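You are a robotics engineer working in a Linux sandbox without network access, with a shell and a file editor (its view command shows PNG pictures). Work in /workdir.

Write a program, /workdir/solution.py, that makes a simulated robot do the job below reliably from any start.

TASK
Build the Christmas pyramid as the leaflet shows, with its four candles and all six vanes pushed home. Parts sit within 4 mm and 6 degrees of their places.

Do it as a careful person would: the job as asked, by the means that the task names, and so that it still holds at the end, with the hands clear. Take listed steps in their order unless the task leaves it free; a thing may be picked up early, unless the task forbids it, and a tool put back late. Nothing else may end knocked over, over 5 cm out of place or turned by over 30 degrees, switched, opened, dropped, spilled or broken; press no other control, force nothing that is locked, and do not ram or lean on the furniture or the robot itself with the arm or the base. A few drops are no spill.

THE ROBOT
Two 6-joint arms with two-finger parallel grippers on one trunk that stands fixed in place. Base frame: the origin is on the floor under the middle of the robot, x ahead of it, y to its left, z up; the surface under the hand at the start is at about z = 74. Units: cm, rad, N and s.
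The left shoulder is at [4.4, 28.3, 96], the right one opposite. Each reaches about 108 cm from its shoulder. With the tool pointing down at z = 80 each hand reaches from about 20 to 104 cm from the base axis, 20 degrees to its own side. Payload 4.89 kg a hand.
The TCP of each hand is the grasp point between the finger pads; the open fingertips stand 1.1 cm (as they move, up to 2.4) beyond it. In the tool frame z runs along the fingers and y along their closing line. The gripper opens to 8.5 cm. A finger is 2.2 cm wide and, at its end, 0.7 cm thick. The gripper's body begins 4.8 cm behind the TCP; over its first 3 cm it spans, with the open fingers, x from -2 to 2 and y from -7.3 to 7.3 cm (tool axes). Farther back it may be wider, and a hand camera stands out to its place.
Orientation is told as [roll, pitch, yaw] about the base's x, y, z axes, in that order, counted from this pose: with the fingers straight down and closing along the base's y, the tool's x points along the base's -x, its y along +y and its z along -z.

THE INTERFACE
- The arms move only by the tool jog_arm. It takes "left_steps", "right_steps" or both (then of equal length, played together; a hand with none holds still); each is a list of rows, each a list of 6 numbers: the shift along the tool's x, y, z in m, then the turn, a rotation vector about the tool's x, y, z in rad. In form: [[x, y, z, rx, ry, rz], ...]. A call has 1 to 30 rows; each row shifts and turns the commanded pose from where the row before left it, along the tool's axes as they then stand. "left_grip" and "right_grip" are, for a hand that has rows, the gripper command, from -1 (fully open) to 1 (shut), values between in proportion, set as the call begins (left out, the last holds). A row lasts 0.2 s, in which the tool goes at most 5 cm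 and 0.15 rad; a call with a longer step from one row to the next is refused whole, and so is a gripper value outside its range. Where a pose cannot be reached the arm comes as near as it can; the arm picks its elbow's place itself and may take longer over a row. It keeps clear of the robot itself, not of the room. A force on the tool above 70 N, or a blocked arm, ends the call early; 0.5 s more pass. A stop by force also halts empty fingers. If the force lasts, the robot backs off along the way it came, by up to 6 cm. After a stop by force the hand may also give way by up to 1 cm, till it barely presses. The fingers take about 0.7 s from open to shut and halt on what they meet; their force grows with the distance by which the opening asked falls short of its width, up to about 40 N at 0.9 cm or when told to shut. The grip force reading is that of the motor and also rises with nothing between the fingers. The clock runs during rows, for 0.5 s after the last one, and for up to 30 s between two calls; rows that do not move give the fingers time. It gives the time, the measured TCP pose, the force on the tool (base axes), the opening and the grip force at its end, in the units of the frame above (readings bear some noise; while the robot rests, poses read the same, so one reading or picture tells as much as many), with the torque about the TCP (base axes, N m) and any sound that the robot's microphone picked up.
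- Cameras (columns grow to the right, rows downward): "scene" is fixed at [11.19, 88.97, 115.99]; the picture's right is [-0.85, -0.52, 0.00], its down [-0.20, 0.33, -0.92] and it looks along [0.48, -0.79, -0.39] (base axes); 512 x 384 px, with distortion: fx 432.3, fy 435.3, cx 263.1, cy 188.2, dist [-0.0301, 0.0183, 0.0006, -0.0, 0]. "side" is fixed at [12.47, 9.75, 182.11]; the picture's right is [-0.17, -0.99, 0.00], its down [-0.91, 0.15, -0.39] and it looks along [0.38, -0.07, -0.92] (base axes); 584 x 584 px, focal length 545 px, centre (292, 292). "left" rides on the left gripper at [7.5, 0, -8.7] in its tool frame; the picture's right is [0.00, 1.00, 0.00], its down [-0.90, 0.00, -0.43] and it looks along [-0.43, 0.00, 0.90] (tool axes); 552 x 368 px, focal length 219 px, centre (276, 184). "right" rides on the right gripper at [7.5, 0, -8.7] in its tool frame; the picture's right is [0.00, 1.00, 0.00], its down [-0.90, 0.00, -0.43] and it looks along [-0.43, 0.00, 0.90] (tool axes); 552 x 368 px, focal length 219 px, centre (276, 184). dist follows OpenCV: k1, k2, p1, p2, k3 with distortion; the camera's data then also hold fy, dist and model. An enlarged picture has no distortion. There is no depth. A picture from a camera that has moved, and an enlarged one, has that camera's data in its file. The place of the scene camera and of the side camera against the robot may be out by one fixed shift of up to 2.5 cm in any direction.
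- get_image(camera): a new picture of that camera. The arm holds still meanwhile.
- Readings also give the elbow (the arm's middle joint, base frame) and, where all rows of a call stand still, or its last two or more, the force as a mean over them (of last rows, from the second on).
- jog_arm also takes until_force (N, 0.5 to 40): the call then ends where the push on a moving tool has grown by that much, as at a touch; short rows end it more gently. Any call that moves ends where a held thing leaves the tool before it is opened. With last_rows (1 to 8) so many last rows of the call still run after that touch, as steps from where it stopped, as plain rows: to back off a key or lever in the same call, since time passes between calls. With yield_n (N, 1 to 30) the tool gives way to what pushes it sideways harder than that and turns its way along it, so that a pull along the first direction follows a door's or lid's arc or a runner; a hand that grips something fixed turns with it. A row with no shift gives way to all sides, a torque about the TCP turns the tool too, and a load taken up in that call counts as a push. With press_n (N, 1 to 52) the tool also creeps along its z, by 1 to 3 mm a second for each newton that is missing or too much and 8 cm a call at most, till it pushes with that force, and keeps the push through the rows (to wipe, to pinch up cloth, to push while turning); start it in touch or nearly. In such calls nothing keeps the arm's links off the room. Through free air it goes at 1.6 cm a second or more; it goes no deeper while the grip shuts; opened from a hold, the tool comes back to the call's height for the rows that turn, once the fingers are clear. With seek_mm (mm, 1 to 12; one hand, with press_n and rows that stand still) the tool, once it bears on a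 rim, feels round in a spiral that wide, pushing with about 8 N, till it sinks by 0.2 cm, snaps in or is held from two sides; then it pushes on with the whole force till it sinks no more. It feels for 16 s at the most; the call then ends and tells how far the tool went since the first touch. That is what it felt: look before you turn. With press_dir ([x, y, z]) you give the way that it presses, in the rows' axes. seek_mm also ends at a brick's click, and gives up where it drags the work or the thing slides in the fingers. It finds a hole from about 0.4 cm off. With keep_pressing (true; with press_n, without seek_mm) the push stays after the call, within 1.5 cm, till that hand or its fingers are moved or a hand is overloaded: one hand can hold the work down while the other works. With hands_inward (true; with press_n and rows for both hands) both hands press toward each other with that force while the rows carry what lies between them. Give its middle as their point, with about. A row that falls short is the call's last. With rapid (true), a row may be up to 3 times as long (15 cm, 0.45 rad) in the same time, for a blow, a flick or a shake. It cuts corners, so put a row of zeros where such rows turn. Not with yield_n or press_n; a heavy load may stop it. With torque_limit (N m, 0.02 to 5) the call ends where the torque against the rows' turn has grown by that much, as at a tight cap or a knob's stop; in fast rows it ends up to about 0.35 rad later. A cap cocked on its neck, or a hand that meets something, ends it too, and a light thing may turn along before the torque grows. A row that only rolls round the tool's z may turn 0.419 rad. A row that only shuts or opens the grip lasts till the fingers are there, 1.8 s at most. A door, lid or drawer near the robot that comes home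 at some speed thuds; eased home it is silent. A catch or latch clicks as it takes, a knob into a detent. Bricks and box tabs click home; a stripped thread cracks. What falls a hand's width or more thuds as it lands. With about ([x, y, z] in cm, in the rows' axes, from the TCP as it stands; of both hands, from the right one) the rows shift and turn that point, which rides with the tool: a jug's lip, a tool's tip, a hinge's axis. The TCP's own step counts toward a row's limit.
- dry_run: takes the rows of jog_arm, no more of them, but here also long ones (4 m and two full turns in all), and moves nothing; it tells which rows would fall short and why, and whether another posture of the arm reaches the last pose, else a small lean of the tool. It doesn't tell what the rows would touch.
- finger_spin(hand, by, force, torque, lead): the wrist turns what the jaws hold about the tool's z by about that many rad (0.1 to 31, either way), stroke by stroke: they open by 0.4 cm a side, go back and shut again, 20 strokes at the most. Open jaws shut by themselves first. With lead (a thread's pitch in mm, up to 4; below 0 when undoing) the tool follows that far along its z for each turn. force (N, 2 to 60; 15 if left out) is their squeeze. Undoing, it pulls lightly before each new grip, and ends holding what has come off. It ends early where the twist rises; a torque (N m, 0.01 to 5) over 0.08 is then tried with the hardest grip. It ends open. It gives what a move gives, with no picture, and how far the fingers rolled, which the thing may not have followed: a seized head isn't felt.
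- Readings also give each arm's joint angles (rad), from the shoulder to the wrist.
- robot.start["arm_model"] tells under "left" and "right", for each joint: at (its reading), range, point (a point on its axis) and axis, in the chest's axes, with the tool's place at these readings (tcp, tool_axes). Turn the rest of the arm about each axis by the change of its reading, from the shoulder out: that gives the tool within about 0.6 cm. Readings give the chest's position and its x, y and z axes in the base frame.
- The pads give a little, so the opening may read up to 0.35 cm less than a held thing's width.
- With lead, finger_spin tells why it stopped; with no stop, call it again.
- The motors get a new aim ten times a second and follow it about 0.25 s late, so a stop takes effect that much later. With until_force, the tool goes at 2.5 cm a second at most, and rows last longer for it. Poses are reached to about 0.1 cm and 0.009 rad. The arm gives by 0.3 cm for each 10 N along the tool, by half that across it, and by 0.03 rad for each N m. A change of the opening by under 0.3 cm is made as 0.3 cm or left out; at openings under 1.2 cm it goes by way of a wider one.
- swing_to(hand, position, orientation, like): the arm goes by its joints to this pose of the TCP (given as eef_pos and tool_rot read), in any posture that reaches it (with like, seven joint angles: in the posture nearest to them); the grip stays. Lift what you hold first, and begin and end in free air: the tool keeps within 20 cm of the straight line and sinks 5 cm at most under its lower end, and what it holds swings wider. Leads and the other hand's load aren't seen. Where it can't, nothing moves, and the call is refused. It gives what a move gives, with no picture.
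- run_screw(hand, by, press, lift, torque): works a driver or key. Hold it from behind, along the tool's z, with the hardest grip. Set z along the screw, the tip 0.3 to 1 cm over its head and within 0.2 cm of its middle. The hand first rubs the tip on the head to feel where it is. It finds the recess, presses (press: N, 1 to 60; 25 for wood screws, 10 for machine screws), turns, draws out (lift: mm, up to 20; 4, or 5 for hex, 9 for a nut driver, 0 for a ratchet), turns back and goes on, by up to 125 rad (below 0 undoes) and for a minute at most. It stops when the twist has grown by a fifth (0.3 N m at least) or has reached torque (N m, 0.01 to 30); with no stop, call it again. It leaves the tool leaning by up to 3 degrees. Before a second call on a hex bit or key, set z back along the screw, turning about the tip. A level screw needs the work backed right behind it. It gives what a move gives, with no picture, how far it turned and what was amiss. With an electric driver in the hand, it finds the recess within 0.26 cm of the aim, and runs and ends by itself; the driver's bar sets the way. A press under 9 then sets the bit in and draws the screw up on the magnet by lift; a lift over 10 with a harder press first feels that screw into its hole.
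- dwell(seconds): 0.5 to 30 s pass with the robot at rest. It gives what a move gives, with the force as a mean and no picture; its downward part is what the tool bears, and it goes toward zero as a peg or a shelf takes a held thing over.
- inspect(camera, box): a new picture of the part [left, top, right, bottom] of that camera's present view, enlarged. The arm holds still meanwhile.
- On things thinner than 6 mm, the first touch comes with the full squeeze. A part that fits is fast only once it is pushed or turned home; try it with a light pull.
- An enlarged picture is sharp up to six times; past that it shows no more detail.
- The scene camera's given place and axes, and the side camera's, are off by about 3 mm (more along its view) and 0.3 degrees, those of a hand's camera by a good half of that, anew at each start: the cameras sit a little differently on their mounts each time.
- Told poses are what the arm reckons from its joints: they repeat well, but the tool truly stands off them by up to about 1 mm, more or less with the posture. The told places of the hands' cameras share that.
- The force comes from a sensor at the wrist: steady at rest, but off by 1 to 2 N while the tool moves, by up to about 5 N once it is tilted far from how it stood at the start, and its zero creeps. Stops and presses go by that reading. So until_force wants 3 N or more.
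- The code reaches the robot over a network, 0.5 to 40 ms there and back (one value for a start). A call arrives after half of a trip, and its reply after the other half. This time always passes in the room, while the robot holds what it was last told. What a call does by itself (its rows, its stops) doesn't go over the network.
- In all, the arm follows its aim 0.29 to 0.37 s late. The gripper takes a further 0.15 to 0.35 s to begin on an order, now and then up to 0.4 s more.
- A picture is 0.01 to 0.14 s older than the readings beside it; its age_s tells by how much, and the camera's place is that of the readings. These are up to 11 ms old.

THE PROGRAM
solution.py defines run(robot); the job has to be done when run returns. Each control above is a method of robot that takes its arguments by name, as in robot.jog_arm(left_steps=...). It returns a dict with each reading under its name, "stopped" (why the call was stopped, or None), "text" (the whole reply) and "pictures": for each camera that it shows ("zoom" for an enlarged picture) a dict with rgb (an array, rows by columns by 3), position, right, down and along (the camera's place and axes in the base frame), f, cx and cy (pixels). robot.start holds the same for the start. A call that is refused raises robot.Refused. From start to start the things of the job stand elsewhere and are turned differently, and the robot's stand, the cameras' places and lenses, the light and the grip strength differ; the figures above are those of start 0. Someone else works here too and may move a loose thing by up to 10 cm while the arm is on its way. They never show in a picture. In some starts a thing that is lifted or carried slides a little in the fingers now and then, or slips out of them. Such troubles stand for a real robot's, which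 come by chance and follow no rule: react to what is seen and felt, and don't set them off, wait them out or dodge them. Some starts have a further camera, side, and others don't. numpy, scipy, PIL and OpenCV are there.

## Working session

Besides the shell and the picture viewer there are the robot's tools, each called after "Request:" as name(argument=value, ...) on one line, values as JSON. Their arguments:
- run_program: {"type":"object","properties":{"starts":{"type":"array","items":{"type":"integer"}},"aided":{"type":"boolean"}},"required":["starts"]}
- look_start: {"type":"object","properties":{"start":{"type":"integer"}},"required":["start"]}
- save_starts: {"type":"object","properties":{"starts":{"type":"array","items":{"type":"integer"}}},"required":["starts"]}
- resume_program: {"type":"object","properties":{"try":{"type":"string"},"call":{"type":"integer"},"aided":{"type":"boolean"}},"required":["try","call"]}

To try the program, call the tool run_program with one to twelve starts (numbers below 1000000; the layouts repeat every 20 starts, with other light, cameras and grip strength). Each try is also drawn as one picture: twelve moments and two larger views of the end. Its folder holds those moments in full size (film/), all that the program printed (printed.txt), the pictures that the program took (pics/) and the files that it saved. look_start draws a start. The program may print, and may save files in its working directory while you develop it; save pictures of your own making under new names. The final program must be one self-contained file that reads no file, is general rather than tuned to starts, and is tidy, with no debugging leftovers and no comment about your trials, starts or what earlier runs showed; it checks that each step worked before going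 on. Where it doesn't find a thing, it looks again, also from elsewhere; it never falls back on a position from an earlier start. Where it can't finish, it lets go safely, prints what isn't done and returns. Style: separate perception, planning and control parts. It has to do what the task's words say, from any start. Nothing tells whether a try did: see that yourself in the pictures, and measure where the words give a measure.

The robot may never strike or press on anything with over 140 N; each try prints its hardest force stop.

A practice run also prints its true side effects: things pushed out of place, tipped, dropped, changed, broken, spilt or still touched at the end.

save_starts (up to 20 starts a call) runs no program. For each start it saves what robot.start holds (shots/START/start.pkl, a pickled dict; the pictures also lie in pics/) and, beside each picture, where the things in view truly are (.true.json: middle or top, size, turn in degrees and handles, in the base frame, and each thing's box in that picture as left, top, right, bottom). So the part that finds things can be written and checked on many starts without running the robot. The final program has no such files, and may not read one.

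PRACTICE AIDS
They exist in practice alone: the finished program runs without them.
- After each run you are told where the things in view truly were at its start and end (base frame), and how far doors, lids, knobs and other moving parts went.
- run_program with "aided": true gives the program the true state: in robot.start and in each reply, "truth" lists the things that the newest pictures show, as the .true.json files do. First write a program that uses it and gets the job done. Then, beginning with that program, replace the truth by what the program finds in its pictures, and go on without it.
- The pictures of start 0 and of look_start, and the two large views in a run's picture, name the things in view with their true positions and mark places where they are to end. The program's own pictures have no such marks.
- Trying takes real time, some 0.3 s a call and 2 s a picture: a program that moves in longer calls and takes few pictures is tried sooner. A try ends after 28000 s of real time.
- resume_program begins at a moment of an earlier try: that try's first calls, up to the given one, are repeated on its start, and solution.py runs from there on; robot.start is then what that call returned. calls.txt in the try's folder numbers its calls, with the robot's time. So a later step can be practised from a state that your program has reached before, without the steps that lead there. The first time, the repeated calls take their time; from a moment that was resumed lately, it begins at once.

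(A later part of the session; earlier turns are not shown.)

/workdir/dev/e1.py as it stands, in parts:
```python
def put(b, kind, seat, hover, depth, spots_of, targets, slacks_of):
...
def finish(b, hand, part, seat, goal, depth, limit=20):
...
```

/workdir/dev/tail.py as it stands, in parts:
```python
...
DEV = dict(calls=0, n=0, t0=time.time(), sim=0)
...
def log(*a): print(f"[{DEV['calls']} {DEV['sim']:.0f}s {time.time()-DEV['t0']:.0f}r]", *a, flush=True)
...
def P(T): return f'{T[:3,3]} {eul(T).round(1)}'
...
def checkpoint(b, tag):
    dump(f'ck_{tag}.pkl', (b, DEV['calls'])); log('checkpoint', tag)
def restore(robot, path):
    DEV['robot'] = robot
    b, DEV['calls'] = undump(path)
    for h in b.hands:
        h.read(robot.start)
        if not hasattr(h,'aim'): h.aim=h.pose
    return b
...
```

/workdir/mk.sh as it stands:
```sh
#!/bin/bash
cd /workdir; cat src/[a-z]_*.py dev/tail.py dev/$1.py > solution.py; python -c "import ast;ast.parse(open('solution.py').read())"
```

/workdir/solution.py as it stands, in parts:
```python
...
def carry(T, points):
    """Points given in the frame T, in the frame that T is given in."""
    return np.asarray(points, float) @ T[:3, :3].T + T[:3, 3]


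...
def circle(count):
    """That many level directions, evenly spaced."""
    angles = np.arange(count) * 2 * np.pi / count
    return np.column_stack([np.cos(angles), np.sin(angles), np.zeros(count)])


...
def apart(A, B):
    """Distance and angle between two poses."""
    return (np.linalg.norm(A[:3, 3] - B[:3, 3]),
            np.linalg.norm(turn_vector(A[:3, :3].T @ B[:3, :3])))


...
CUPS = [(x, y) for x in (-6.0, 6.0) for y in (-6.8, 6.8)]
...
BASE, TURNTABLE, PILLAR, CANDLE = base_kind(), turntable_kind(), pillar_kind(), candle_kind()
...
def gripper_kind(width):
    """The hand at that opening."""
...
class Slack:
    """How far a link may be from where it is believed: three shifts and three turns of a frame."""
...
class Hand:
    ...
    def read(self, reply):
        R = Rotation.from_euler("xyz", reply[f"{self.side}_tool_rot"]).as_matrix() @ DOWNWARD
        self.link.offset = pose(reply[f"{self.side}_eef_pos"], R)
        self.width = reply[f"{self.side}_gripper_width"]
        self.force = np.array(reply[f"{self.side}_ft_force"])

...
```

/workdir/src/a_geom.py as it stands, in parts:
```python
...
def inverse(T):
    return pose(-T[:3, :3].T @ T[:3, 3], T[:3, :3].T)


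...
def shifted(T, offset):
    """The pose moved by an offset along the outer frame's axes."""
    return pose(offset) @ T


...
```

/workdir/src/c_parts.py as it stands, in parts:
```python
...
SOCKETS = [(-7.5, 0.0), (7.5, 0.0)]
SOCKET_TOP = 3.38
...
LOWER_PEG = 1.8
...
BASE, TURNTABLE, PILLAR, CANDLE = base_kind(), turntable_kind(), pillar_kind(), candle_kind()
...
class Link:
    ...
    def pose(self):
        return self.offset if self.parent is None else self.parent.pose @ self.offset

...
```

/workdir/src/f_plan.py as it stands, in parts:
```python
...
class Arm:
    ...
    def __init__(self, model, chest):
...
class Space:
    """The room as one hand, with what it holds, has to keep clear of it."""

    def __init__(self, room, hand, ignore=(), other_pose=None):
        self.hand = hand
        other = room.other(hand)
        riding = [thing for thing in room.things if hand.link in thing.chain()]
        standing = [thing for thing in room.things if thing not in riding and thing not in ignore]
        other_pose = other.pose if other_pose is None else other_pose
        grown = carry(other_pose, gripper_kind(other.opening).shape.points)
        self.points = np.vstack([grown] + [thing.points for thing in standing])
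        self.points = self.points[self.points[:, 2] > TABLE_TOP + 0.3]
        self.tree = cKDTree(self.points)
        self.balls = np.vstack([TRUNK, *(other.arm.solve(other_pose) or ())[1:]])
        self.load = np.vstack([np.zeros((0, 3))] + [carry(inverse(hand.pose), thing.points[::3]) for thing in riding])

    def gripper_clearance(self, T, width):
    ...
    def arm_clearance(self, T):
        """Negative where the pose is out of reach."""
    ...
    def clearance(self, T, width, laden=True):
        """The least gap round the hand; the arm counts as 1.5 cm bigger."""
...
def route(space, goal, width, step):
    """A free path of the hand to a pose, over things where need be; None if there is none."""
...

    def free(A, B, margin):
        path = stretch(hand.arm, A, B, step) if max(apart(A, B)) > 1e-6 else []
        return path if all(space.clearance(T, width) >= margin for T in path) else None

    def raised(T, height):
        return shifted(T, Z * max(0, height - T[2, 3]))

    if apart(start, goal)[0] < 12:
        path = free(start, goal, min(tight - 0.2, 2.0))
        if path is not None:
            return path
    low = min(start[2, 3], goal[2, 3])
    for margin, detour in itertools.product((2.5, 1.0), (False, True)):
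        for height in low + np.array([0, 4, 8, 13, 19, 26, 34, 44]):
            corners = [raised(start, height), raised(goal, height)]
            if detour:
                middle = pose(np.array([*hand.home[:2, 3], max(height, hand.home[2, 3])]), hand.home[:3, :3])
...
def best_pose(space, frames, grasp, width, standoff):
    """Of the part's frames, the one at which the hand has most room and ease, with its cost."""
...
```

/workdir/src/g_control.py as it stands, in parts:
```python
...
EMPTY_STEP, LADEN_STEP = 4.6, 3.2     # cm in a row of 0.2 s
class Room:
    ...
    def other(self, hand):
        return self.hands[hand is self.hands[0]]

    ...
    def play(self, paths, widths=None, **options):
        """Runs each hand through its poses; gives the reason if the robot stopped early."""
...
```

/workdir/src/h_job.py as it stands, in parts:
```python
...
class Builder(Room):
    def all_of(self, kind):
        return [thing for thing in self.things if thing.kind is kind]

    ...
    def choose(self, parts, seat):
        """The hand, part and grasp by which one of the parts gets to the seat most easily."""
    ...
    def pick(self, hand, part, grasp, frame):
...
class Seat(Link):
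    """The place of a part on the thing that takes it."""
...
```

```bash
cd /workdir; cat src/h_job.py dev/tail.py dev/e1.py dev/t.py
```

```text
# ======================================================================================
# Control: the job
# ======================================================================================

STOCK = [(BASE, 1), (CANDLE_RACK, 1), (VANE_RACK, 1), (LEAFLET, 1), (TURNTABLE, 1), (VANE, 6), (BEAM, 1),
         (CANDLE, 4), (PILLAR, 2), (HUB, 1)]


class Builder(Room):
    def all_of(self, kind):
        return [thing for thing in self.things if thing.kind is kind]

    def calibrate(self):
        """Finds how each camera sits on its hand, from the finger pads at three openings."""
        views = {hand: [] for hand in self.hands}
        pads = []
        for width in (OPEN, 5.0, 1.5):
            self.play({hand: [hand.aim] for hand in self.hands}, {hand: width for hand in self.hands})
            for hand in self.hands:
                view = self.picture(hand, (156, 180, 396, 340))
                view.hands = []
                views[hand].append(view)
                pads.append(Thing(pads_kind(hand.width), np.eye(4), view.tool))
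        for hand in self.hands:
            own = [pad for pad in pads if any(pad.parent is view.tool for view in views[hand])]
            slack = Slack(hand.mount, 0.17, 0.002)
            scan(views[hand], own, slack, [], tries=1500)
            fit(views[hand], own, [slack], [])

    def overview(self):
        views = []
        for x, y, pitch in ((38, 42, 3), (48, 18, -20)):
            goals = {hand: pose((x, y * hand.arm.mirror[1], 113), turn(Y * deg(pitch)) @ DOWNWARD) for hand in self.hands}
            self.play({hand: stretch(hand.arm, hand.pose, goal, EMPTY_STEP) + [goal] for hand, goal in goals.items()},
                      {hand: OPEN for hand in self.hands})
            views += [self.picture(hand, (left, 0, left + 369, 246)) for hand in self.hands for left in (0, 183)]
        return views

    def take_stock(self):
        self.play({hand: stretch(hand.arm, hand.pose, shifted(hand.pose, Z * (113 - hand.pose[2, 3])), EMPTY_STEP)
                   for hand in self.hands})
        self.survey = self.overview()
        self.calibrate()
        for hand in self.hands:
            hand.mount.table_tone = table_tone([view for view in self.survey if view.mount is hand.mount])
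        for kind, count in STOCK:
            self.things += search(self.survey, kind, count, self.things)
        for thing in self.things:
            thing.views = self.survey

    def choose(self, parts, seat):
        """The hand, part and grasp by which one of the parts gets to the seat most easily."""
        options = []
        for hand, part in itertools.product(self.hands, parts):
            space = Space(self, hand, [part], self.other(hand).home)
            extra = np.linalg.norm(part.middle - hand.home[:3, 3]) / 40
            for grasp in sorted(grasps(part.kind), key=lambda g: g.cost):
                if options and grasp.cost + extra > options[0][0]:
                    break
                cost, frame = best_pose(space, [part.pose @ twin for twin in likenesses(part.kind)], grasp, grasp.opening,
                                        lambda T: -grasp.standoff * T[:3, 2])
                if frame is None:
                    continue
                more, end = best_pose(space, [seat.pose @ twin for twin in seat.twins], grasp, grasp.width + 1.0,
                                      lambda T: 3 * seat.outward)
                if end is not None:
                    options.append((cost + more + grasp.cost + extra, hand, part, grasp, frame))
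                    options.sort(key=lambda option: option[0])
        if not options:
            raise Trouble(f"no grasp takes a {parts[0].kind.name} to its place")
        return options[0][1:]

    def refine(self, thing, view, shift=0.3):
        """Betters a thing's pose by a new picture along with the earlier ones; gives the new picture's support."""
        slack = loose_slack(thing, shift)
        sways = [Slack(old.tool, 0.05, 0.001) for old in thing.views]
        scan([view], [thing], slack, self.things)
        fit(thing.views + [view], [thing], [slack] + sways, self.things)
        for sway in sways:
            sway.take(np.zeros(6))
        return support([view], thing, self.things)

    def pick(self, hand, part, grasp, frame):
        part.place(frame @ np.eye(4)) if part.kind is not HUB else None
        twin = inverse(part.pose) @ frame
        self.travel(hand, frame @ grasp.tool @ pose((0, 0, -grasp.standoff)), grasp.opening)
        borne = self.refine(part, self.look(hand, part.points))
        if borne < BORNE_OUT:
            raise Trouble(f"the {part.kind.name} is not where it was")
        goal = part.pose @ twin @ grasp.tool
        self.slide(hand, goal @ pose((0, 0, -grasp.standoff + 0.7)), 1.5)
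        if self.slide(hand, goal, 0.5, until_force=8):
            raise Trouble("the fingers met something")
        self.grip(hand, 0)
        if abs(hand.width - grasp.width + 0.1) > 0.3:
            raise Trouble(f"the fingers missed the {part.kind.name}")
        part.parent, part.offset = hand.link, inverse(twin @ grasp.tool)
        part.grasp = grasp
        out = part.pose[:3, 0] * 2.6 if part.kind is VANE else Z * 2.6
        self.slide(hand, shifted(hand.pose, out), 0.6)

    def sight(self, hand, part, targets, slacks, spots):
        """Measures the held part against its targets, with the hand's own camera and the other's from aside."""
        helper = self.other(hand)
        own = self.look(hand, spots)
        for T in vantage(self, helper, spots, [own.eye])[:3]:
            try:
                if T is not helper.pose:
                    self.travel(helper, T, OPEN)
                break
            except Trouble:
                continue
        views = [own, self.look(helper, spots)]
        sway = Slack(views[1].tool, 0.1, 0.002)
        grip = Slack(part, (0.25, 0.04, 0.3), (0.015, 0.06, 0.015), hand.pose)
        scan(views[:1], targets, slacks[0], self.things)
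        scan(views[1:], targets, sway, self.things)
        for slack in slacks[1:]:
            scan(views, [slack.link], slack, self.things)
        scan(views, [part], grip, self.things)
        fit(views, targets + [part], [*slacks, sway, grip], self.things, (8, 6, 4, 3, 2.5, 2, 2, 2))
        return views


class Seat(Link):
    """The place of a part on the thing that takes it."""

    def __init__(self, kind, offset, parent, way=Z):
        super().__init__(offset, parent)
        self.kind, self.way = kind, way
        self.twins = likenesses(kind)

    @property
    def outward(self):
        return self.pose[:3, :3] @ self.way


# ---------------------------------------------------------------- development only
import pickle, time, os
from PIL import Image
np.set_printoptions(precision=3, suppress=True, linewidth=170)
DEV = dict(calls=0, n=0, t0=time.time(), sim=0)
_call = Room.call
def _dcall(self, control, **a):
    r = _call(self, control, **a); DEV['calls'] += 1; DEV['sim'] = r.get('time', DEV['sim']); DEV['last'] = r
    if r.get('stopped') and 'as much as was asked' not in r['stopped']: print('  [stop]', DEV['calls'], r['stopped'][:200])
    t = r.get('text', '')
    for line in t.split('\n'):
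        if 'sound' in line.lower() or 'heard' in line.lower(): print('  [snd]', DEV['calls'], line[:200])
    return r
Room.call = _dcall
_play = Room.play
def _dplay(self, paths, *a, **k):
    r = _play(self, paths, *a, **k)
    for h, p in paths.items():
        if not r and apart(p[-1], h.pose)[0] > .5 and 'press_n' not in k and np.linalg.norm(h.force) < 6: log('  [short]', h.side, P(inverse(p[-1]) @ h.pose), DEV['last']['text'].replace('\n', ' | ')[:900])
    return r
Room.play = _dplay
def log(*a): print(f"[{DEV['calls']} {DEV['sim']:.0f}s {time.time()-DEV['t0']:.0f}r]", *a, flush=True)
def eul(T): return np.degrees(Rotation.from_matrix(T[:3, :3]).as_euler('xyz'))
def P(T): return f'{T[:3,3]} {eul(T).round(1)}'
def overlay(v, things, occ):
    im = v.rgb.copy()
    for t in things:
        o = Outline(v, t, occ, 4)
        if len(o):
            for (x, y), oo in zip(o.in_picture()[1], o.outer): cv2.circle(im, (int(round(x)), int(round(y))), 0, (0, 255, 0) if oo else (0, 255, 255), -1)
    return im
def snap(tag, views, things, occ):
    DEV['n'] += 1
    ims = [overlay(v, things, occ) for v in views]
    if len(ims) > 2: ims = [np.vstack(ims[k:k + 2]) if len(ims[k:k + 2]) == 2 else np.vstack([ims[k], 0 * ims[k]]) for k in range(0, len(ims), 2)]
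    Image.fromarray(np.hstack(ims)).save(f"o{DEV['calls']:04d}_{tag}.jpg", quality=90)
KINDS = {k.name: k for k in (BASE, TURNTABLE, PILLAR, CANDLE, BEAM, HUB, VANE, CANDLE_RACK, VANE_RACK, LEAFLET)}
class _Pk(pickle.Pickler):
    def persistent_id(s, o):
        if isinstance(o, Kind) and o.name in KINDS: return ('kind', o.name)
        if isinstance(o, type) and globals().get(o.__name__) is o and o.__module__ == Kind.__module__: return ('cls', o.__name__)
        if o is DEV.get('robot', 0): return ('robot', '')
class _Up(pickle.Unpickler):
    def persistent_load(s, p): return KINDS[p[1]] if p[0] == 'kind' else globals()[p[1]] if p[0] == 'cls' else DEV.get('robot')
def _vstate(v): return {k: x for k, x in v.__dict__.items() if k not in ('edge_distance', 'lab', 'chances')}
def _vset(v, d):
    v.__dict__.update(d); v.chances = None
    v.lab = cv2.GaussianBlur(cv2.cvtColor(v.rgb.astype(np.float32) / 255, cv2.COLOR_RGB2Lab), (0, 0), 0.8)
View.__getstate__ = _vstate; View.__setstate__ = _vset
def dump(name, o):
    with open(name, 'wb') as f: _Pk(f).dump(o)
def undump(name):
    with open(name, 'rb') as f: return _Up(f).load()
def checkpoint(b, tag):
    dump(f'ck_{tag}.pkl', (b, DEV['calls'])); log('checkpoint', tag)
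def restore(robot, path):
    DEV['robot'] = robot
    b, DEV['calls'] = undump(path)
    for h in b.hands:
        h.read(robot.start)
        if not hasattr(h,'aim'): h.aim=h.pose
    return b
def probe(b, hand, way, total, step=.15, limit=25):
    A = hand.aim; f0 = hand.force.copy(); p0 = hand.pose[:3, 3].copy(); out = []
    for k in range(int(total / step)):
        b.play({hand: [shifted(A, way * step * (k + 1))]}); hand.aim = shifted(A, way * step * (k + 1))
        f = hand.force - f0; d = hand.pose[:3, 3] - p0
        out.append(f'{d@way:.2f}:{-f@way:.1f}/{np.linalg.norm(f-(f@way)*way):.1f}')
        if np.linalg.norm(f) > limit: break
    log('probe', ' '.join(out)); return A
def put(b, kind, seat, hover, depth, spots_of, targets, slacks_of):
    parts = [t for t in b.all_of(kind) if t.parent is None]
    hand, part, grasp, frame = b.choose(parts, seat)
    log('pick', kind.name, hand.side, P(part.pose), 'grasp', P(grasp.tool))
    _r = b.refine
    def refine(t, v):
        T0 = t.pose; s = _r(t, v); log('refine', round(s, 2), P(inverse(T0) @ t.pose)); snap('pick_' + kind.name, [v], [t], b.things); return s
    b.refine = refine; b.pick(hand, part, grasp, frame); del b.refine
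    log('picked', hand.width, hand.force)
    space = Space(b, hand, [], b.other(hand).home)
    _, end = best_pose(space, [seat.pose @ t for t in seat.twins], grasp, grasp.width + 1, lambda T: 3 * seat.outward)
    twin = inverse(seat.pose) @ end
    k = inverse(grasp.tool) @ inverse(part.offset) if kind is not HUB else np.eye(4)
    if kind is HUB: twin = twin @ grasp.tool @ part.offset
    goal = lambda out: shifted(seat.pose @ twin @ inverse(part.offset), out * seat.outward)
    T = goal(hover[1]) @ pose((-hover[0][0], -hover[0][1], 0))
    b.travel(hand, T)
    o0 = part.offset; sl = slacks_of()
    views = b.sight(hand, part, targets, sl, spots_of(part))
    log('sight', 'inhand', P(part.offset @ inverse(o0)), 'slacks', [s.taken for s in sl], 'sup', [round(support([v], t, b.things), 2) for v in views for t in [part, targets[0]]])
    snap('sight_' + kind.name, views, targets + [part], b.things); dump(f"s{DEV['calls']:04d}.pkl", (views, b.things))
    return hand, part, goal
def finish(b, hand, part, seat, goal, depth, limit=20):
    b.slide(hand, goal(depth + .3), 1.0); log('residual', P(inverse(goal(depth + .3)) @ hand.pose))
    probe(b, hand, -seat.outward, depth + 3.6, .25, limit=limit)
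    log('end', P(inverse(seat.pose) @ part.pose))
    b.slide(hand, hand.pose)
    log('relaxed', P(inverse(seat.pose) @ part.pose), hand.force)
    part.hang_on(seat.parent)
    b.grip(hand, part.grasp.width + 1.2)
    b.slide(hand, hand.pose @ pose((0, 0, -part.grasp.standoff)), 1.5)
def run(robot):
    DEV['robot'] = robot
    b = Builder(robot); b.take_stock()
    for t in b.things: log(t.kind.name, P(t.pose))
    snap('survey', b.survey, b.things, b.things); checkpoint(b, 'stock')
    base, = b.all_of(BASE)
    bs = lambda: [Slack(base, (.15, .15, .1), (.002, .002, .01))]
    seat = Seat(TURNTABLE, pose((0, 0, 1.85)), base)
    hand, tt, goal = put(b, TURNTABLE, seat, ((0, 0), 2.5), 1.35, lambda p: np.vstack([carry(base.pose, 9 * circle(12) + 3.4 * Z), carry(p.pose, [(0, 0, z) for z in (6, 8, 10)])]), [base], bs)
    finish(b, hand, tt, seat, goal, 1.35, 10); checkpoint(b, 'tt')
    for at in SOCKETS:
        seat = Seat(PILLAR, pose((*at, SOCKET_TOP - LOWER_PEG)), base)
        hand, p, goal = put(b, PILLAR, seat, ((0, 0), 3), 1.8, lambda p: np.vstack([carry(seat.pose, 1.5 * circle(8) + 1.9 * Z), carry(p.pose, 1.1 * circle(6) + .3 * Z), carry(p.pose, 1.1 * circle(3) + 3.5 * Z)]), [base], bs)
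        finish(b, hand, p, seat, goal, 1.8, 45)
    checkpoint(b, 'pillars')
    for at in CUPS:
        seat = Seat(CANDLE, pose((*at, 2.0)), base)
        hand, p, goal = put(b, CANDLE, seat, ((0, 0), 2.4), 1.2, lambda p: np.vstack([carry(seat.pose, 1.5 * circle(8) + 1.3 * Z), carry(p.pose, .8 * circle(6) + .3 * Z), carry(p.pose, .8 * circle(3) + 3 * Z)]), [base], bs)
        finish(b, hand, p, seat, goal, 1.2, 45)
    checkpoint(b, 'candles')
import glob,pickle,json,time,sys,os
for _f in sorted(glob.glob('/workdir/src/[a-z]_*.py')): exec(compile(open(_f).read(),_f,'exec'))
from PIL import Image
np.set_printoptions(precision=3,suppress=True,linewidth=170)
def draw(v,things,sc=1,occ=None,sp=3):
    im=cv2.resize(v.rgb,None,fx=sc,fy=sc,interpolation=cv2.INTER_CUBIC)
    for t in things:
        o=Outline(v,t,things if occ is None else occ,sp)
        if not len(o): continue
        for (x,y),oo in zip((o.in_picture()[1]+.5)*sc-.5,o.outer): cv2.circle(im,(int(round(x)),int(round(y))),0 if sc<2 else 1,(0,255,0) if oo else (0,255,255),-1)
    return im
def mont(ims,cols,out='/workdir/tmp/a.png'):
    w=max(i.shape[1] for i in ims);h=max(i.shape[0] for i in ims)
    M=np.zeros((h*((len(ims)+cols-1)//cols),w*cols,3),np.uint8)
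    for k,i in enumerate(ims): M[(k//cols)*h:(k//cols)*h+i.shape[0],(k%cols)*w:(k%cols)*w+i.shape[1]]=i
    Image.fromarray(M).save(out)
def oldviews(run,*ids):
    out=[];mounts={}
    for i in ids:
        d=pickle.load(open(glob.glob(f'/workdir/runs/{run}*/v{i:03d}_*.pkl')[0],'rb'))
        T=pose(*d['pose']); R=np.c_[d['right'],d['down'],d['along']]; u,_,vt=np.linalg.svd(R)
        m=mounts.setdefault(d['hand'],Link(inverse(T)@pose(d['position'],u@vt)))
        v=View(d,T,m,[Thing(gripper_kind(round(d['width'],1)),T)]); v.d=d; out.append(v)
    return out
KN={'pyramid base':BASE,'pyramid turntable':TURNTABLE,'turned pillar':PILLAR,'thin candle':CANDLE,'cross beam':BEAM,'rotor hub':HUB,'rotor vane':VANE}
def truth(s):
    th={}
    for f in glob.glob(f'/workdir/shots/{s%20}/pics/*.true.json'):
        for t in json.load(open(f))['things']: th[(t['name'],tuple(t['centre']))]=t
    return [t for t in th.values() if t['name'] in KN]
def eul(T): return np.degrees(Rotation.from_matrix(T[:3,:3]).as_euler('xyz'))
exec(compile(open('/workdir/dev/tail.py').read(),'tail','exec'))
```

```bash
cd /workdir; ls runs runs/011_start0 runs/011_start0/film; tail -30 runs/011_start0/printed.txt; tail -12 runs/011_start0/calls.txt | cut -c1-400
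```

```text
runs:
002_start0
003_start0
004_start0
005_start2
006_start0
007_start0
007_start10
007_start12
007_start13
007_start4
007_start9
008_start0
009_start0
010_start0
011_start0

runs/011_start0:
calls.txt
ck_stock.pkl
ck_tt.pkl
film
film.png
o0020_survey.jpg
o0022_pick_turntable.jpg
o0030_sight_turntable.jpg
o0044_pick_pillar.jpg
pics
printed.txt
s0030.pkl
solution.py

runs/011_start0/film:
00_0s.png
01_6s.png
02_29s.png
03_34s.png
04_42s.png
05_49s.png
06_49s.png
07_54s.png
08_60s.png
09_68s.png
10_78s.png
11_80s.png
[20 10s 29r] pillar [60.887 16.462 74.425] [ 0.1 -0.1 -0.8]
[20 10s 29r] pillar [60.628 22.912 74.447] [-0.   0.2  1.8]
[20 10s 29r] hub [ 37.21  -30.719  74.793] [ 1.2 -1.  10. ]
[20 10s 29r] checkpoint stock
[20 10s 29r] pick turntable left [63.733 38.296 74.302] [  -0.7  -20.3 -176.3] grasp [ 0.   0.  15.2] [180.   0. 180.]
[22 29s 40r] refine 0.87 [ 0.104  0.046 -0.058] [ 0. -0. -0.]
[26 36s 45r] picked 0.6 [ 0.5  0.1 -0.3]
[30 48s 58r] sight inhand [ 0.146  0.031 -0.109] [ 0.2 -0.5 -0. ] slacks [array([ 0.048, -0.145,  0.029,  0.001, -0.   , -0.001])] sup [np.float64(0.8), np.float64(0.91), np.float64(0.85), np.float64(0.77)]
[31 50s 59r] residual [0.02  0.013 0.091] [ 0.  -0.   0.1]
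[39 56s 65r] probe 0.17:0.2/0.4 0.39:0.5/0.7 0.64:-0.1/0.4 0.98:0.0/0.6 1.20:0.2/0.7 1.44:0.5/0.6 1.57:2.7/0.9 1.57:10.0/0.8
[39 56s 65r] end [ 0.004  0.042 -0.011] [  -0.    -0.  -135.2]
[40 57s 66r] relaxed [ 0.013  0.039 -0.011] [  -0.    -0.2 -135.1] [ 0.3 -0.3  0.6]
[42 60s 68r] checkpoint tt
[42 60s 68r] pick pillar left [60.628 22.912 74.447] [-0.   0.2  1.8] grasp [0.  0.  9.2] [180.   0. 180.]
[44 64s 71r] refine 0.88 [-0.001  0.145  0.195] [ 0.1 -0.1 -0.1]
[48 71s 77r] picked 2.08 [-0.4  0.1 -0.2]
Traceback (most recent call last):
  File "solution.py", line 1546, in run
    hand, p, goal = put(b, PILLAR, seat, ((0, 0), 3), 1.8, lambda p: np.vstack([carry(seat.pose, 1.5 * circle(8) + 1.9 * Z), carry(p.pose, 1.1 * circle(6) + .3 * Z), carry(p.pose, 1.1 * circle(3) + 3.5 * Z)]), [base], bs)
                    ~~~^^^^^^^^^^^^^^^^^^^^^^^^^^^^^^^^^^^^^^^^^^^^^^^^^^^^^^^^^^^^^^^^^^^^^^^^^^^^^^^^^^^^^^^^^^^^^^^^^^^^^^^^^^^^^^^^^^^^^^^^^^^^^^^^^^^^^^^^^^^^^^^^^^^^^^^^^^^^^^^^^^^^^^^^^^^^^^^^^^^^^^^^^^^^^^^^^^^^^^
  File "solution.py", line 1519, in put
    b.travel(hand, T)
    ~~~~~~~~^^^^^^^^^
  File "solution.py", line 1272, in travel
    raise Trouble(f"the {hand.side} hand was held up on its way ({stopped})")
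<run_path>.Trouble: the left hand was held up on its way (None)
39 56.3 s jog_arm
40 57.1 s jog_arm
41 58.3 s jog_arm
42 59.9 s jog_arm
43 63.5 s jog_arm
44 63.5 s inspect
45 64.6 s jog_arm
46 68.4 s jog_arm
47 69.6 s jog_arm
48 71.4 s jog_arm
49 78.1 s jog_arm
50 80.3 s jog_arm
```

View /workdir/start0/pics/000_scene.png

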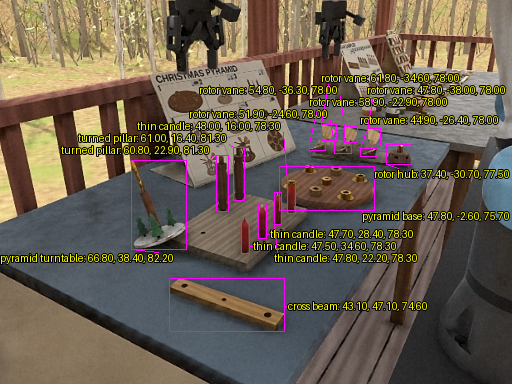

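```bash
cd /workdir; cat > dev/e3.py <<'E'
def run(robot):
    b = restore(robot, '/workdir/runs/011_start0/ck_tt.pkl')
    base, = b.all_of(BASE)
    seat = Seat(PILLAR, pose((*SOCKETS[0], SOCKET_TOP - LOWER_PEG)), base)
    parts = [t for t in b.all_of(PILLAR) if t.parent is None]
    hand, part, grasp, frame = b.choose(parts, seat)
    b.pick(hand, part, grasp, frame)
    space = Space(b, hand, [], b.other(hand).home)
    _, end = best_pose(space, [seat.pose @ t for t in seat.twins], grasp, grasp.width + 1, lambda T: 3 * seat.outward)
    twin = inverse(seat.pose) @ end
    T = shifted(seat.pose @ twin @ inverse(part.offset), 3 * seat.outward)
    sp = Space(b, hand)
    path = route(sp, T, hand.opening, LADEN_STEP)
    log('other', P(b.other(hand).pose), 'goal', P(T), len(path))
    for k in range(0, len(path), 4):
        seg = path[k:k + 4]
        b.play({hand: seg})
        log(P(seg[-1]), '->', P(hand.pose), 'F', hand.force, b.other(hand).force, 'clr', round(sp.arm_clearance(seg[-1]), 1), round(sp.gripper_clearance(seg[-1], 2), 1))
    log(DEV['last']['text'])
    for cam in ('scene', 'side'):
        robot.get_image(camera=cam)
E
./mk.sh e3
```

```text
(no output)
```

Request:
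resume_program(try="011_start0", call=42)

```text
start 0: the program ran to its end; ended at 86 s after 18 calls; force stops 1, the hardest at 84 N; side effects: py pillar0 is still touched; picture: runs/012_start0/film.png
truly, at the start (base frame, cm): pyramid base middle [47.8, -2.6, 75.7], turned -86.0 degrees; pyramid turntable middle [66.8, 38.4, 82.2], turned 115.0 degrees; turned pillar middle [60.8, 22.9, 81.3], turned -179.0 degrees; turned pillar middle [61.0, 16.4, 81.3], turned -179.0 degrees; thin candle middle [47.5, 34.6, 78.3], turned -179.0 degrees; thin candle middle [47.7, 28.4, 78.3], turned -179.0 degrees; thin candle middle [47.8, 22.2, 78.3], turned -179.0 degrees; thin candle middle [48.0, 16.0, 78.3], turned -179.0 degrees; cross beam middle [43.1, 47.1, 74.6], turned 3.0 degrees; rotor hub middle [37.4, -30.7, 77.5], turned 148.0 degrees; rotor vane middle [44.9, -26.4, 78.0], turned 104.0 degrees; rotor vane middle [51.9, -24.6, 78.0], turned 104.0 degrees; rotor vane middle [58.9, -22.9, 78.0], turned 104.0 degrees; rotor vane middle [47.8, -38.0, 78.0], turned -76.0 degrees; rotor vane middle [54.8, -36.3, 78.0], turned -76.0 degrees; rotor vane middle [61.8, -34.6, 78.0], turned -76.0 degrees
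truly, at the end (base frame, cm): pyramid base middle [47.8, -2.6, 75.7], turned -86.0 degrees; pyramid turntable middle [47.8, -2.6, 84.2], turned 71.0 degrees; turned pillar middle [48.4, -10.7, 88.0], turned -72.0 degrees; turned pillar middle [61.0, 16.4, 81.3], turned -179.0 degrees; thin candle middle [47.5, 34.6, 78.3], turned -179.0 degrees; thin candle middle [47.7, 28.4, 78.3], turned -179.0 degrees; thin candle middle [47.8, 22.2, 78.3], turned -179.0 degrees; thin candle middle [48.0, 16.0, 78.3], turned -179.0 degrees; cross beam middle [43.1, 47.1, 74.6], turned 3.0 degrees; rotor hub middle [37.4, -30.7, 77.5], turned 148.0 degrees; rotor vane middle [44.9, -26.4, 78.0], turned 104.0 degrees; rotor vane middle [51.9, -24.6, 78.0], turned 104.0 degrees; rotor vane middle [58.9, -22.9, 78.0], turned 104.0 degrees; rotor vane middle [47.8, -38.0, 78.0], turned -76.0 degrees; rotor vane middle [54.8, -36.3, 78.0], turned -76.0 degrees; rotor vane middle [61.8, -34.6, 78.0], turned -76.0 degrees
 -0.6] [1.2 0.3 0.7] clr 4.0 4.0
[51 76s 58r] [ 59.589  20.058 112.28 ] [179.8   0.  146.1] -> [ 59.59  20.05 112.3 ] [179.8   0.  146.2] F [0.6 0.3 0. ] [1.  0.6 0.2] clr 4.0 4.0
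[52 78s 60r] [ 56.644  12.159 112.28 ] [179.9   0.  171.4] -> [ 56.67  12.11 112.2 ] [179.9  -0.1 171.5] F [ 0.6  1.  -0.1] [1.  0.8 0.3] clr 4.0 4.0
[53 79s 61r] [ 53.717   4.309 112.28 ] [ 179.9    0.  -163.4] -> [ 53.69   4.27 112.31] [-179.9    0.  -163.5] F [-0.2  0.8 -0.1] [1.  0.6 0.3] clr 4.0 4.0
[54 81s 63r] [ 50.841  -3.404 112.28 ] [ 179.9   -0.  -138.2] -> [ 50.83  -3.39 112.23] [ 179.7    0.1 -138.2] F [0.3 0.8 0. ] [1.3 0.7 0.4] clr 4.0 4.0
[55 82s 65r] [ 48.379 -10.007 112.28 ] [ 179.9   -0.  -116.1] -> [ 48.36 -10.05 112.22] [ 179.8   -0.2 -116.2] F [-0.1  0.3 -0.5] [1.1 0.5 0.3] clr 4.0 4.0
[56 84s 67r] [ 48.379 -10.007 101.504] [ 179.9   -0.  -116.1] -> [ 48.35  -9.98 101.49] [ 179.9   -0.2 -116.3] F [-0.1 -0.2  0.3] [1.5 1.  0.4] clr 1.8 1.3
[57 85s 68r] [ 48.379 -10.007  89.188] [ 179.9   -0.  -116.1] -> [ 48.57 -10.29  91.22] [-179.1   -5.7 -116.8] F [-3.9  5.  42.7] [  5.2  -4.9 -41.6] clr 4.0 -1.5
  [stop] 58 stopped in row 1 (left hand): the force on the tool passed its limit at 84 N (the readings are from after the stop) (hand on the other arm); the commanded pose is now the measured one
[58 86s 69r] [ 48.379 -10.007  87.648] [ 179.9   -0.  -116.1] -> [ 48.46 -10.54  90.41] [-179.    -5.8 -117.2] F [ 0.5 -0.2  2.2] [-0.3 -0.4 -1.5] clr 4.0 -2.0
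[58 86s 69r] time: 86.0
left_eef_pos: [48.46, -10.54, 90.41]
left_tool_rot: [-0.017, 0.102, 1.096]
left_ft_force: [0.5, -0.2, 2.2]
left_wrist_torque: [0.01, 0.04, 0.01]
left_gripper_width: 2.08
left_gripper_force: 39.8
left_joint angles: [0.653, 0.506, 0.0, 1.574, 2.115, 1.473, 1.752]
left_elbow: [21.9, 28.9, 133.2]
right_eef_pos: [45.26, -13.43, 87.09]
right_tool_rot: [0.04, -0.628, 1.374]
right_ft_force: [-0.3, -0.4, -1.5]
right_wrist_torque: [0.03, 0.03, 0.0]
right_gripper_width: 8.52
right_gripper_force: 0.0
right_joint angles: [0.031, 0.147, 0.0, 2.405, 2.665, 0.951, -1.319]
right_elbow: [12.11, -41.09, 138.01]
left joints allow a turn about the tool's z of: [4.712, -1.222]
chest position: [-0.08, -0.11, 95.99]
chest axes: [[1.0, -0.0005, 0.001], [0.0005, 1.0, 0.0009], [-0.001, -0.0009, 1.0]]
stops so far: 1, the hardest at 84 N
stopped in row 1 (left hand): the force on the tool passed its limit at 84 N (the readings are from after the stop) (hand on the other arm); the commanded pose is now the measured one
```

```bash
cd /workdir; python - <<'E'
import re
s=open('src/f_plan.py').read()
s=s.replace('''    def __init__(self, room, hand, ignore=(), other_pose=None):
        self.hand = hand''','''    def __init__(self, room, hand, ignore=(), other_pose=None, berth=1.5):
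        self.hand = hand''')
s=s.replace('''        grown = carry(other_pose, gripper_kind(other.opening).shape.points)
        self.points = np.vstack([grown] + [thing.points for thing in standing])
''','''        body = gripper_kind(other.opening).shape
        grown = [carry(other_pose, body.points + gap * body.normals) for gap in (0, berth)]
        self.points = np.vstack(grown + [thing.points for thing in standing])
''')
s=s.replace('''    if apart(start, goal)[0] < 12:
        path = free''','''    if space.clearance(goal, width) < 0:
        return None
    if apart(start, goal)[0] < 12:
        path = free''')
open('src/f_plan.py','w').write(s)
s=open('dev/e1.py').read()
s=s[:s.index('def run(robot)')]
open('dev/put.py','w').write(s)
open('mk.sh','w').write('''#!/bin/bash
cd /workdir; cat src/[a-z]_*.py dev/tail.py $(for e in "$@"; do echo dev/$e.py; done) > solution.py; python -c "import ast;ast.parse(open('solution.py').read())"
''')
open('dev/e1.py','w').write('''
def run(robot):
    b = restore(robot, '/workdir/runs/011_start0/ck_tt.pkl')
    base, = b.all_of(BASE)
    bs = lambda: [Slack(base, (.15, .15, .1), (.002, .002, .01))]
    for at in SOCKETS:
        seat = Seat(PILLAR, pose((*at, 1.8)), base)
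        hand, p, goal = put(b, PILLAR, seat, ((0, 0), 3), 1.6, lambda p: np.vstack([carry(seat.pose, 1.5 * circle(8) + 1.7 * Z), carry(p.pose, 1.1 * circle(6) + .3 * Z), carry(p.pose, 1.1 * circle(3) + 3.5 * Z)]), [base], bs)
        finish(b, hand, p, seat, goal, 1.6, 45)
    checkpoint(b, 'pillars')
    for at in CUPS:
        seat = Seat(CANDLE, pose((*at, 2.0)), base)
        hand, p, goal = put(b, CANDLE, seat, ((0, 0), 2.4), 1.2, lambda p: np.vstack([carry(seat.pose, 1.5 * circle(8) + 1.3 * Z), carry(p.pose, .8 * circle(6) + .3 * Z), carry(p.pose, .8 * circle(3) + 3 * Z)]), [base], bs)
        finish(b, hand, p, seat, goal, 1.2, 45)
    checkpoint(b, 'candles')
''')
E
./mk.sh put e1
```

```text
(no output)
```

Request:
resume_program(try="011_start0", call=42)

```text
start 0: the program ran to its end; ended at 324 s after 189 calls; force stops 1, the hardest at 157 N; side effects: none; picture: runs/013_start0/film.png
truly, at the start (base frame, cm): pyramid base middle [47.8, -2.6, 75.7], turned -86.0 degrees; pyramid turntable middle [66.8, 38.4, 82.2], turned 115.0 degrees; turned pillar middle [60.8, 22.9, 81.3], turned -179.0 degrees; turned pillar middle [61.0, 16.4, 81.3], turned -179.0 degrees; thin candle middle [47.5, 34.6, 78.3], turned -179.0 degrees; thin candle middle [47.7, 28.4, 78.3], turned -179.0 degrees; thin candle middle [47.8, 22.2, 78.3], turned -179.0 degrees; thin candle middle [48.0, 16.0, 78.3], turned -179.0 degrees; cross beam middle [43.1, 47.1, 74.6], turned 3.0 degrees; rotor hub middle [37.4, -30.7, 77.5], turned 148.0 degrees; rotor vane middle [44.9, -26.4, 78.0], turned 104.0 degrees; rotor vane middle [51.9, -24.6, 78.0], turned 104.0 degrees; rotor vane middle [58.9, -22.9, 78.0], turned 104.0 degrees; rotor vane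 middle [47.8, -38.0, 78.0], turned -76.0 degrees; rotor vane middle [54.8, -36.3, 78.0], turned -76.0 degrees; rotor vane middle [61.8, -34.6, 78.0], turned -76.0 degrees
truly, at the end (base frame, cm): pyramid base middle [50.1, -9.6, 75.7], turned -86.0 degrees; pyramid turntable middle [50.2, -9.6, 84.2], turned 78.0 degrees; turned pillar middle [45.3, -13.8, 76.9], turned -159.0 degrees; turned pillar middle [47.7, 4.6, 80.7], turned 140.0 degrees; thin candle middle [42.0, -9.0, 79.5], turned 171.0 degrees; thin candle middle [59.3, -7.4, 76.5], turned 105.0 degrees; thin candle middle [54.6, 3.8, 77.7], turned -143.0 degrees; thin candle middle [41.1, 2.9, 77.7], turned 167.0 degrees; cross beam middle [43.1, 47.1, 74.6], turned 3.0 degrees; rotor hub middle [37.4, -30.7, 77.5], turned 148.0 degrees; rotor vane middle [44.9, -26.4, 78.0], turned 104.0 degrees; rotor vane middle [58.9, -22.9, 78.0], turned 104.0 degrees; rotor vane middle [47.8, -38.0, 78.0], turned -76.0 degrees; rotor vane middle [61.8, -34.6, 78.0], turned -76.0 degrees; parts board middle [54.5, 25.8, 75.0], turned -89.0 degrees; vane holder middle [49.2, -31.5, 75.9], turned -76.0 degrees
 0.115, -0.223,  0.021, -0.   ,  0.   , -0.005])] sup [np.float64(0.81), np.float64(0.04), np.float64(0.98), np.float64(0.03)]
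[143 226s 177r] residual [-0.047 -0.015 -0.037] [ 0.4 -0.1 -0.1]
[162 241s 202r] probe 0.14:3.9/1.5 0.17:6.4/2.0 0.22:12.8/3.6 0.55:12.1/4.7 0.66:14.9/6.0 1.52:-0.2/0.4 1.79:-0.0/0.1 2.01:0.2/0.4 2.09:2.5/0.2 2.09:9.4/2.1 2.09:14.3/3.4 2.09:20.8/3.6 2.09:25.1/4.4 2.13:31.4/5.8 2.29:32.6/5.1 2.83:25.9/3.0 2.83:31.7/4.0 2.86:36.1/5.1 3.52:29.8/3.7
[162 241s 202r] end [-0.149 -0.184 -1.983] [ -0.6  -0.4 -89.9]
[163 242s 204r] relaxed [-0.129 -0.186 -1.983] [ -0.6  -0.4 -89.9] [0.1 0.  1.2]
[165 245s 206r] pick candle left [47.498 22.149 74.575] [-0.6  1.9 -2.5] grasp [0.  0.  6.1] [180.   0. 180.]
[167 249s 209r] refine 0.98 [0.075 0.236 0.059] [ 1.5 -0.6  0. ]
[171 256s 215r] picked 1.4 [0.3 0.7 0.2]
[175 264s 224r] sight inhand [0.002 0.061 0.044] [ 0.6 -0.7 -0. ] slacks [array([-0.116,  0.108,  0.094, -0.   , -0.   , -0.   ])] sup [np.float64(0.98), np.float64(0.0), np.float64(0.98), np.float64(0.0)]
[176 265s 225r] residual [-0.004  0.002  0.043] [-0.3 -0.2 -0.2]
[195 280s 241r] probe 0.19:-0.6/0.4 0.50:-0.2/0.3 0.70:-0.6/0.3 1.03:-0.2/0.4 1.23:0.1/0.4 1.43:-0.1/0.4 1.77:-0.1/0.4 1.96:-0.2/0.1 2.26:-0.2/0.1 2.46:-0.2/0.2 2.78:-0.1/0.5 2.98:-0.0/0.5 3.19:-0.6/0.6 3.51:-0.4/0.3 3.74:-0.4/0.4 3.77:4.2/1.1 3.77:11.4/3.3 3.77:16.4/4.7 3.77:21.9/4.5
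[195 280s 241r] end [ 0.076 -0.031 -2.313] [  0.   -0.2 -89.8]
[196 281s 242r] relaxed [ 0.118 -0.003 -2.314] [  0.   -0.2 -89.8] [ 0.4 -0.8  2.9]
[198 284s 245r] pick candle left [47.747 16.008 74.573] [-0.2  1.1  2.4] grasp [0.  0.  6.1] [180.   0. 180.]
[200 287s 247r] refine 0.97 [0.029 0.069 0.094] [ 0.4 -0.  -0.5]
[204 294s 253r] picked 1.4 [ 0.1  0.6 -0.3]
[208 303s 264r] sight inhand [-0.026 -0.077  0.027] [-0.4 -0.9  0. ] slacks [array([-0.095,  0.004,  0.09 ,  0.   , -0.   , -0.004])] sup [np.float64(0.99), np.float64(0.0), np.float64(0.98), np.float64(0.0)]
[209 305s 265r] residual [-0.029  0.01  -0.058] [ 0.1 -0.2  0.2]
[228 320s 281r] probe 0.31:0.1/0.1 0.53:0.3/0.4 0.74:-0.1/0.5 1.05:-0.1/0.5 1.26:0.1/0.2 1.58:-0.1/0.1 1.80:-0.0/0.5 2.06:-0.2/0.4 2.24:-0.3/1.0 2.59:-0.4/0.4 2.81:-0.1/0.6 3.02:-0.2/0.9 3.31:-0.3/0.4 3.52:-0.2/0.8 3.81:-0.0/0.5 3.93:2.6/0.8 3.93:8.4/1.7 3.93:15.8/3.7 3.93:21.3/5.2
[228 320s 281r] end [-0.017  0.006 -2.373] [   0.    -0.1 -120.2]
[229 321s 282r] relaxed [-0.023  0.001 -2.373] [  -0.1   -0.2 -120.2] [0.3 0.1 0.9]
[231 324s 284r] checkpoint candles
```

```bash
cd /workdir; sed 's/np.float64//g' runs/013_start0/printed.txt | head -40 | cut -c1-420; ls runs/013_start0
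```

```text
[42 0s 1r] pick pillar left [60.628 22.912 74.447] [-0.   0.2  1.8] grasp [0.  0.  9.2] [180.   0. 180.]
[44 64s 5r] refine 0.92 [-0.007  0.149  0.221] [ 0.1 -0.2 -0.2]
[48 72s 10r] picked 2.08 [-0.5  0.2 -0.3]
[55 92s 31r] sight inhand [-0. -0.  0.] [0. 0. 0.] slacks [array([-0.031, -0.009,  0.057,  0.002, -0.007,  0.   ])] sup [(0.0), (0.7), (0.0), (0.7)]
  [stop] 57 stopped in row 22 (left hand): the force on the tool passed its limit at 157 N (the readings are from after the stop); the commanded pose is now the measured one
[57 103s 44r] residual [-1.541  1.24  -1.743] [0.2 0.3 3.5]
[67 111s 55r] probe 0.08:2.5/0.1 0.18:6.6/0.6 0.21:10.9/1.6 0.22:15.3/2.9 0.23:21.1/4.6 0.24:25.9/5.9 0.25:32.7/7.4 0.26:37.1/8.3 0.27:41.7/10.2 0.28:47.7/11.8
[67 111s 55r] end [1.859 0.122 3.365] [ -1.1   0.5 -33.4]
[68 113s 57r] relaxed [1.921 0.112 3.454] [ -1.    0.5 -33.3] [-1.6  1.  -0.4]
[70 116s 61r] pick pillar left [60.887 16.462 74.425] [ 0.1 -0.1 -0.8] grasp [0.  0.  9.2] [180.   0. 180.]
[72 120s 65r] refine 0.95 [-0.019  0.033  0.279] [-0.  -0.1  0.1]
[76 128s 71r] picked 2.08 [-0.2  0.4 -0.7]
[81 137s 82r] sight inhand [ 0.035  0.    -0.117] [0.3 0.2 0. ] slacks [array([-0.075, -0.039,  0.178, -0.   , -0.001, -0.005])] sup [(0.95), (0.0), (0.95), (0.0)]
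[82 139s 84r] residual [-0.078  0.06  -0.022] [ 0.2  0.  -0.3]
[102 155s 101r] probe 0.22:-0.4/0.0 0.47:-0.2/0.3 0.81:0.2/0.5 1.02:-0.2/0.4 1.22:0.1/0.6 1.55:0.1/0.7 1.76:-0.2/0.6 1.98:0.0/0.0 2.29:0.2/0.6 2.49:0.2/0.2 2.73:0.1/0.3 3.03:0.2/0.2 3.24:-0.3/0.1 3.53:-0.5/0.6 3.66:2.2/0.6 3.66:7.6/1.3 3.66:14.9/2.9 3.66:19.3/2.4 3.67:25.9/2.9 3.78:28.5/2.8
[102 155s 101r] end [-0.257 -0.227 -1.856] [  -0.1   -0.7 -150. ]
[103 156s 102r] relaxed [-0.215 -0.277 -1.856] [  -0.3   -0.5 -150. ] [-0.3  0.3  1.1]
[105 160s 105r] checkpoint pillars
[105 160s 106r] pick candle left [47.446 28.288 74.754] [-0.9  1.2  2.2] grasp [0.  0.  6.1] [180.   0. 180.]
[107 164s 109r] refine 0.99 [ 0.002  0.23  -0.082] [ 1.3 -0.2 -0. ]
[111 171s 115r] picked 1.36 [0.  0.1 0. ]
[116 181s 128r] sight inhand [-0.171 -0.038  0.395] [-0.2  0.2 -0. ] slacks [array([-0.   , -0.134,  0.062,  0.   ,  0.   , -0.002])] sup [(0.92), (0.04), (0.56), (0.06)]
[117 182s 129r] residual [ 0.014  0.016 -0.091] [ 0.2 -0.1  0. ]
[127 190s 140r] probe 0.04:5.3/0.7 0.08:9.3/0.9 0.10:13.9/0.6 0.12:17.6/1.1 0.15:23.1/1.2 0.19:27.8/1.7 0.22:32.0/1.6 0.24:35.9/1.7 0.24:40.4/1.9 0.27:46.1/1.7
[127 190s 140r] end [-0.338  0.18   1.342] [ 1.2 -3.  90. ]
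[128 192s 142r] relaxed [-0.261  0.165  1.361] [ 0.8 -3.1 89.9] [0.  0.4 3.7]
[130 195s 146r] pick candle left [47.336 34.526 74.418] [-0.1  0.7 -0.5] grasp [0.  0.  6.1] [180.   0. 180.]
[133 204s 153r] refine 0.99 [0.004 0.061 0.216] [ 0.  -0.   0.1]
[137 211s 159r] picked 1.4 [ 0.1  0.3 -0.1]
[142 224s 176r] sight inhand [-0.002  0.075  0.142] [ 0.9 -0.4 -0. ] slacks [array([ 0.115, -0.223,  0.021, -0.   ,  0.   , -0.005])] sup [(0.81), (0.04), (0.98), (0.03)]
[143 226s 177r] residual [-0.047 -0.015 -0.037] [ 0.4 -0.1 -0.1]
[162 241s 202r] probe 0.14:3.9/1.5 0.17:6.4/2.0 0.22:12.8/3.6 0.55:12.1/4.7 0.66:14.9/6.0 1.52:-0.2/0.4 1.79:-0.0/0.1 2.01:0.2/0.4 2.09:2.5/0.2 2.09:9.4/2.1 2.09:14.3/3.4 2.09:20.8/3.6 2.09:25.1/4.4 2.13:31.4/5.8 2.29:32.6/5.1 2.83:25.9/3.0 2.83:31.7/4.0 2.86:36.1/5.1 3.52:29.8/3.7
[162 241s 202r] end [-0.149 -0.184 -1.983] [ -0.6  -0.4 -89.9]
[163 242s 204r] relaxed [-0.129 -0.186 -1.983] [ -0.6  -0.4 -89.9] [0.1 0.  1.2]
[165 245s 206r] pick candle left [47.498 22.149 74.575] [-0.6  1.9 -2.5] grasp [0.  0.  6.1] [180.   0. 180.]
[167 249s 209r] refine 0.98 [0.075 0.236 0.059] [ 1.5 -0.6  0. ]
[171 256s 215r] picked 1.4 [0.3 0.7 0.2]
[175 264s 224r] sight inhand [0.002 0.061 0.044] [ 0.6 -0.7 -0. ] slacks [array([-0.116,  0.108,  0.094, -0.   , -0.   , -0.   ])] sup [(0.98), (0.0), (0.98), (0.0)]
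[176 265s 225r] residual [-0.004  0.002  0.043] [-0.3 -0.2 -0.2]
[195 280s 241r] probe 0.19:-0.6/0.4 0.50:-0.2/0.3 0.70:-0.6/0.3 1.03:-0.2/0.4 1.23:0.1/0.4 1.43:-0.1/0.4 1.77:-0.1/0.4 1.96:-0.2/0.1 2.26:-0.2/0.1 2.46:-0.2/0.2 2.78:-0.1/0.5 2.98:-0.0/0.5 3.19:-0.6/0.6 3.51:-0.4/0.3 3.74:-0.4/0.4 3.77:4.2/1.1 3.77:11.4/3.3 3.77:16.4/4.7 3.77:21.9/4.5
calls.txt
ck_candles.pkl
ck_pillars.pkl
film
film.png
o0044_pick_pillar.jpg
o0055_sight_pillar.jpg
o0072_pick_pillar.jpg
o0081_sight_pillar.jpg
o0107_pick_candle.jpg
o0116_sight_candle.jpg
o0133_pick_candle.jpg
o0142_sight_candle.jpg
o0167_pick_candle.jpg
o0175_sight_candle.jpg
o0200_pick_candle.jpg
o0208_sight_candle.jpg
pics
printed.txt
s0055.pkl
s0081.pkl
s0116.pkl
s0142.pkl
s0175.pkl
s0208.pkl
solution.py
```

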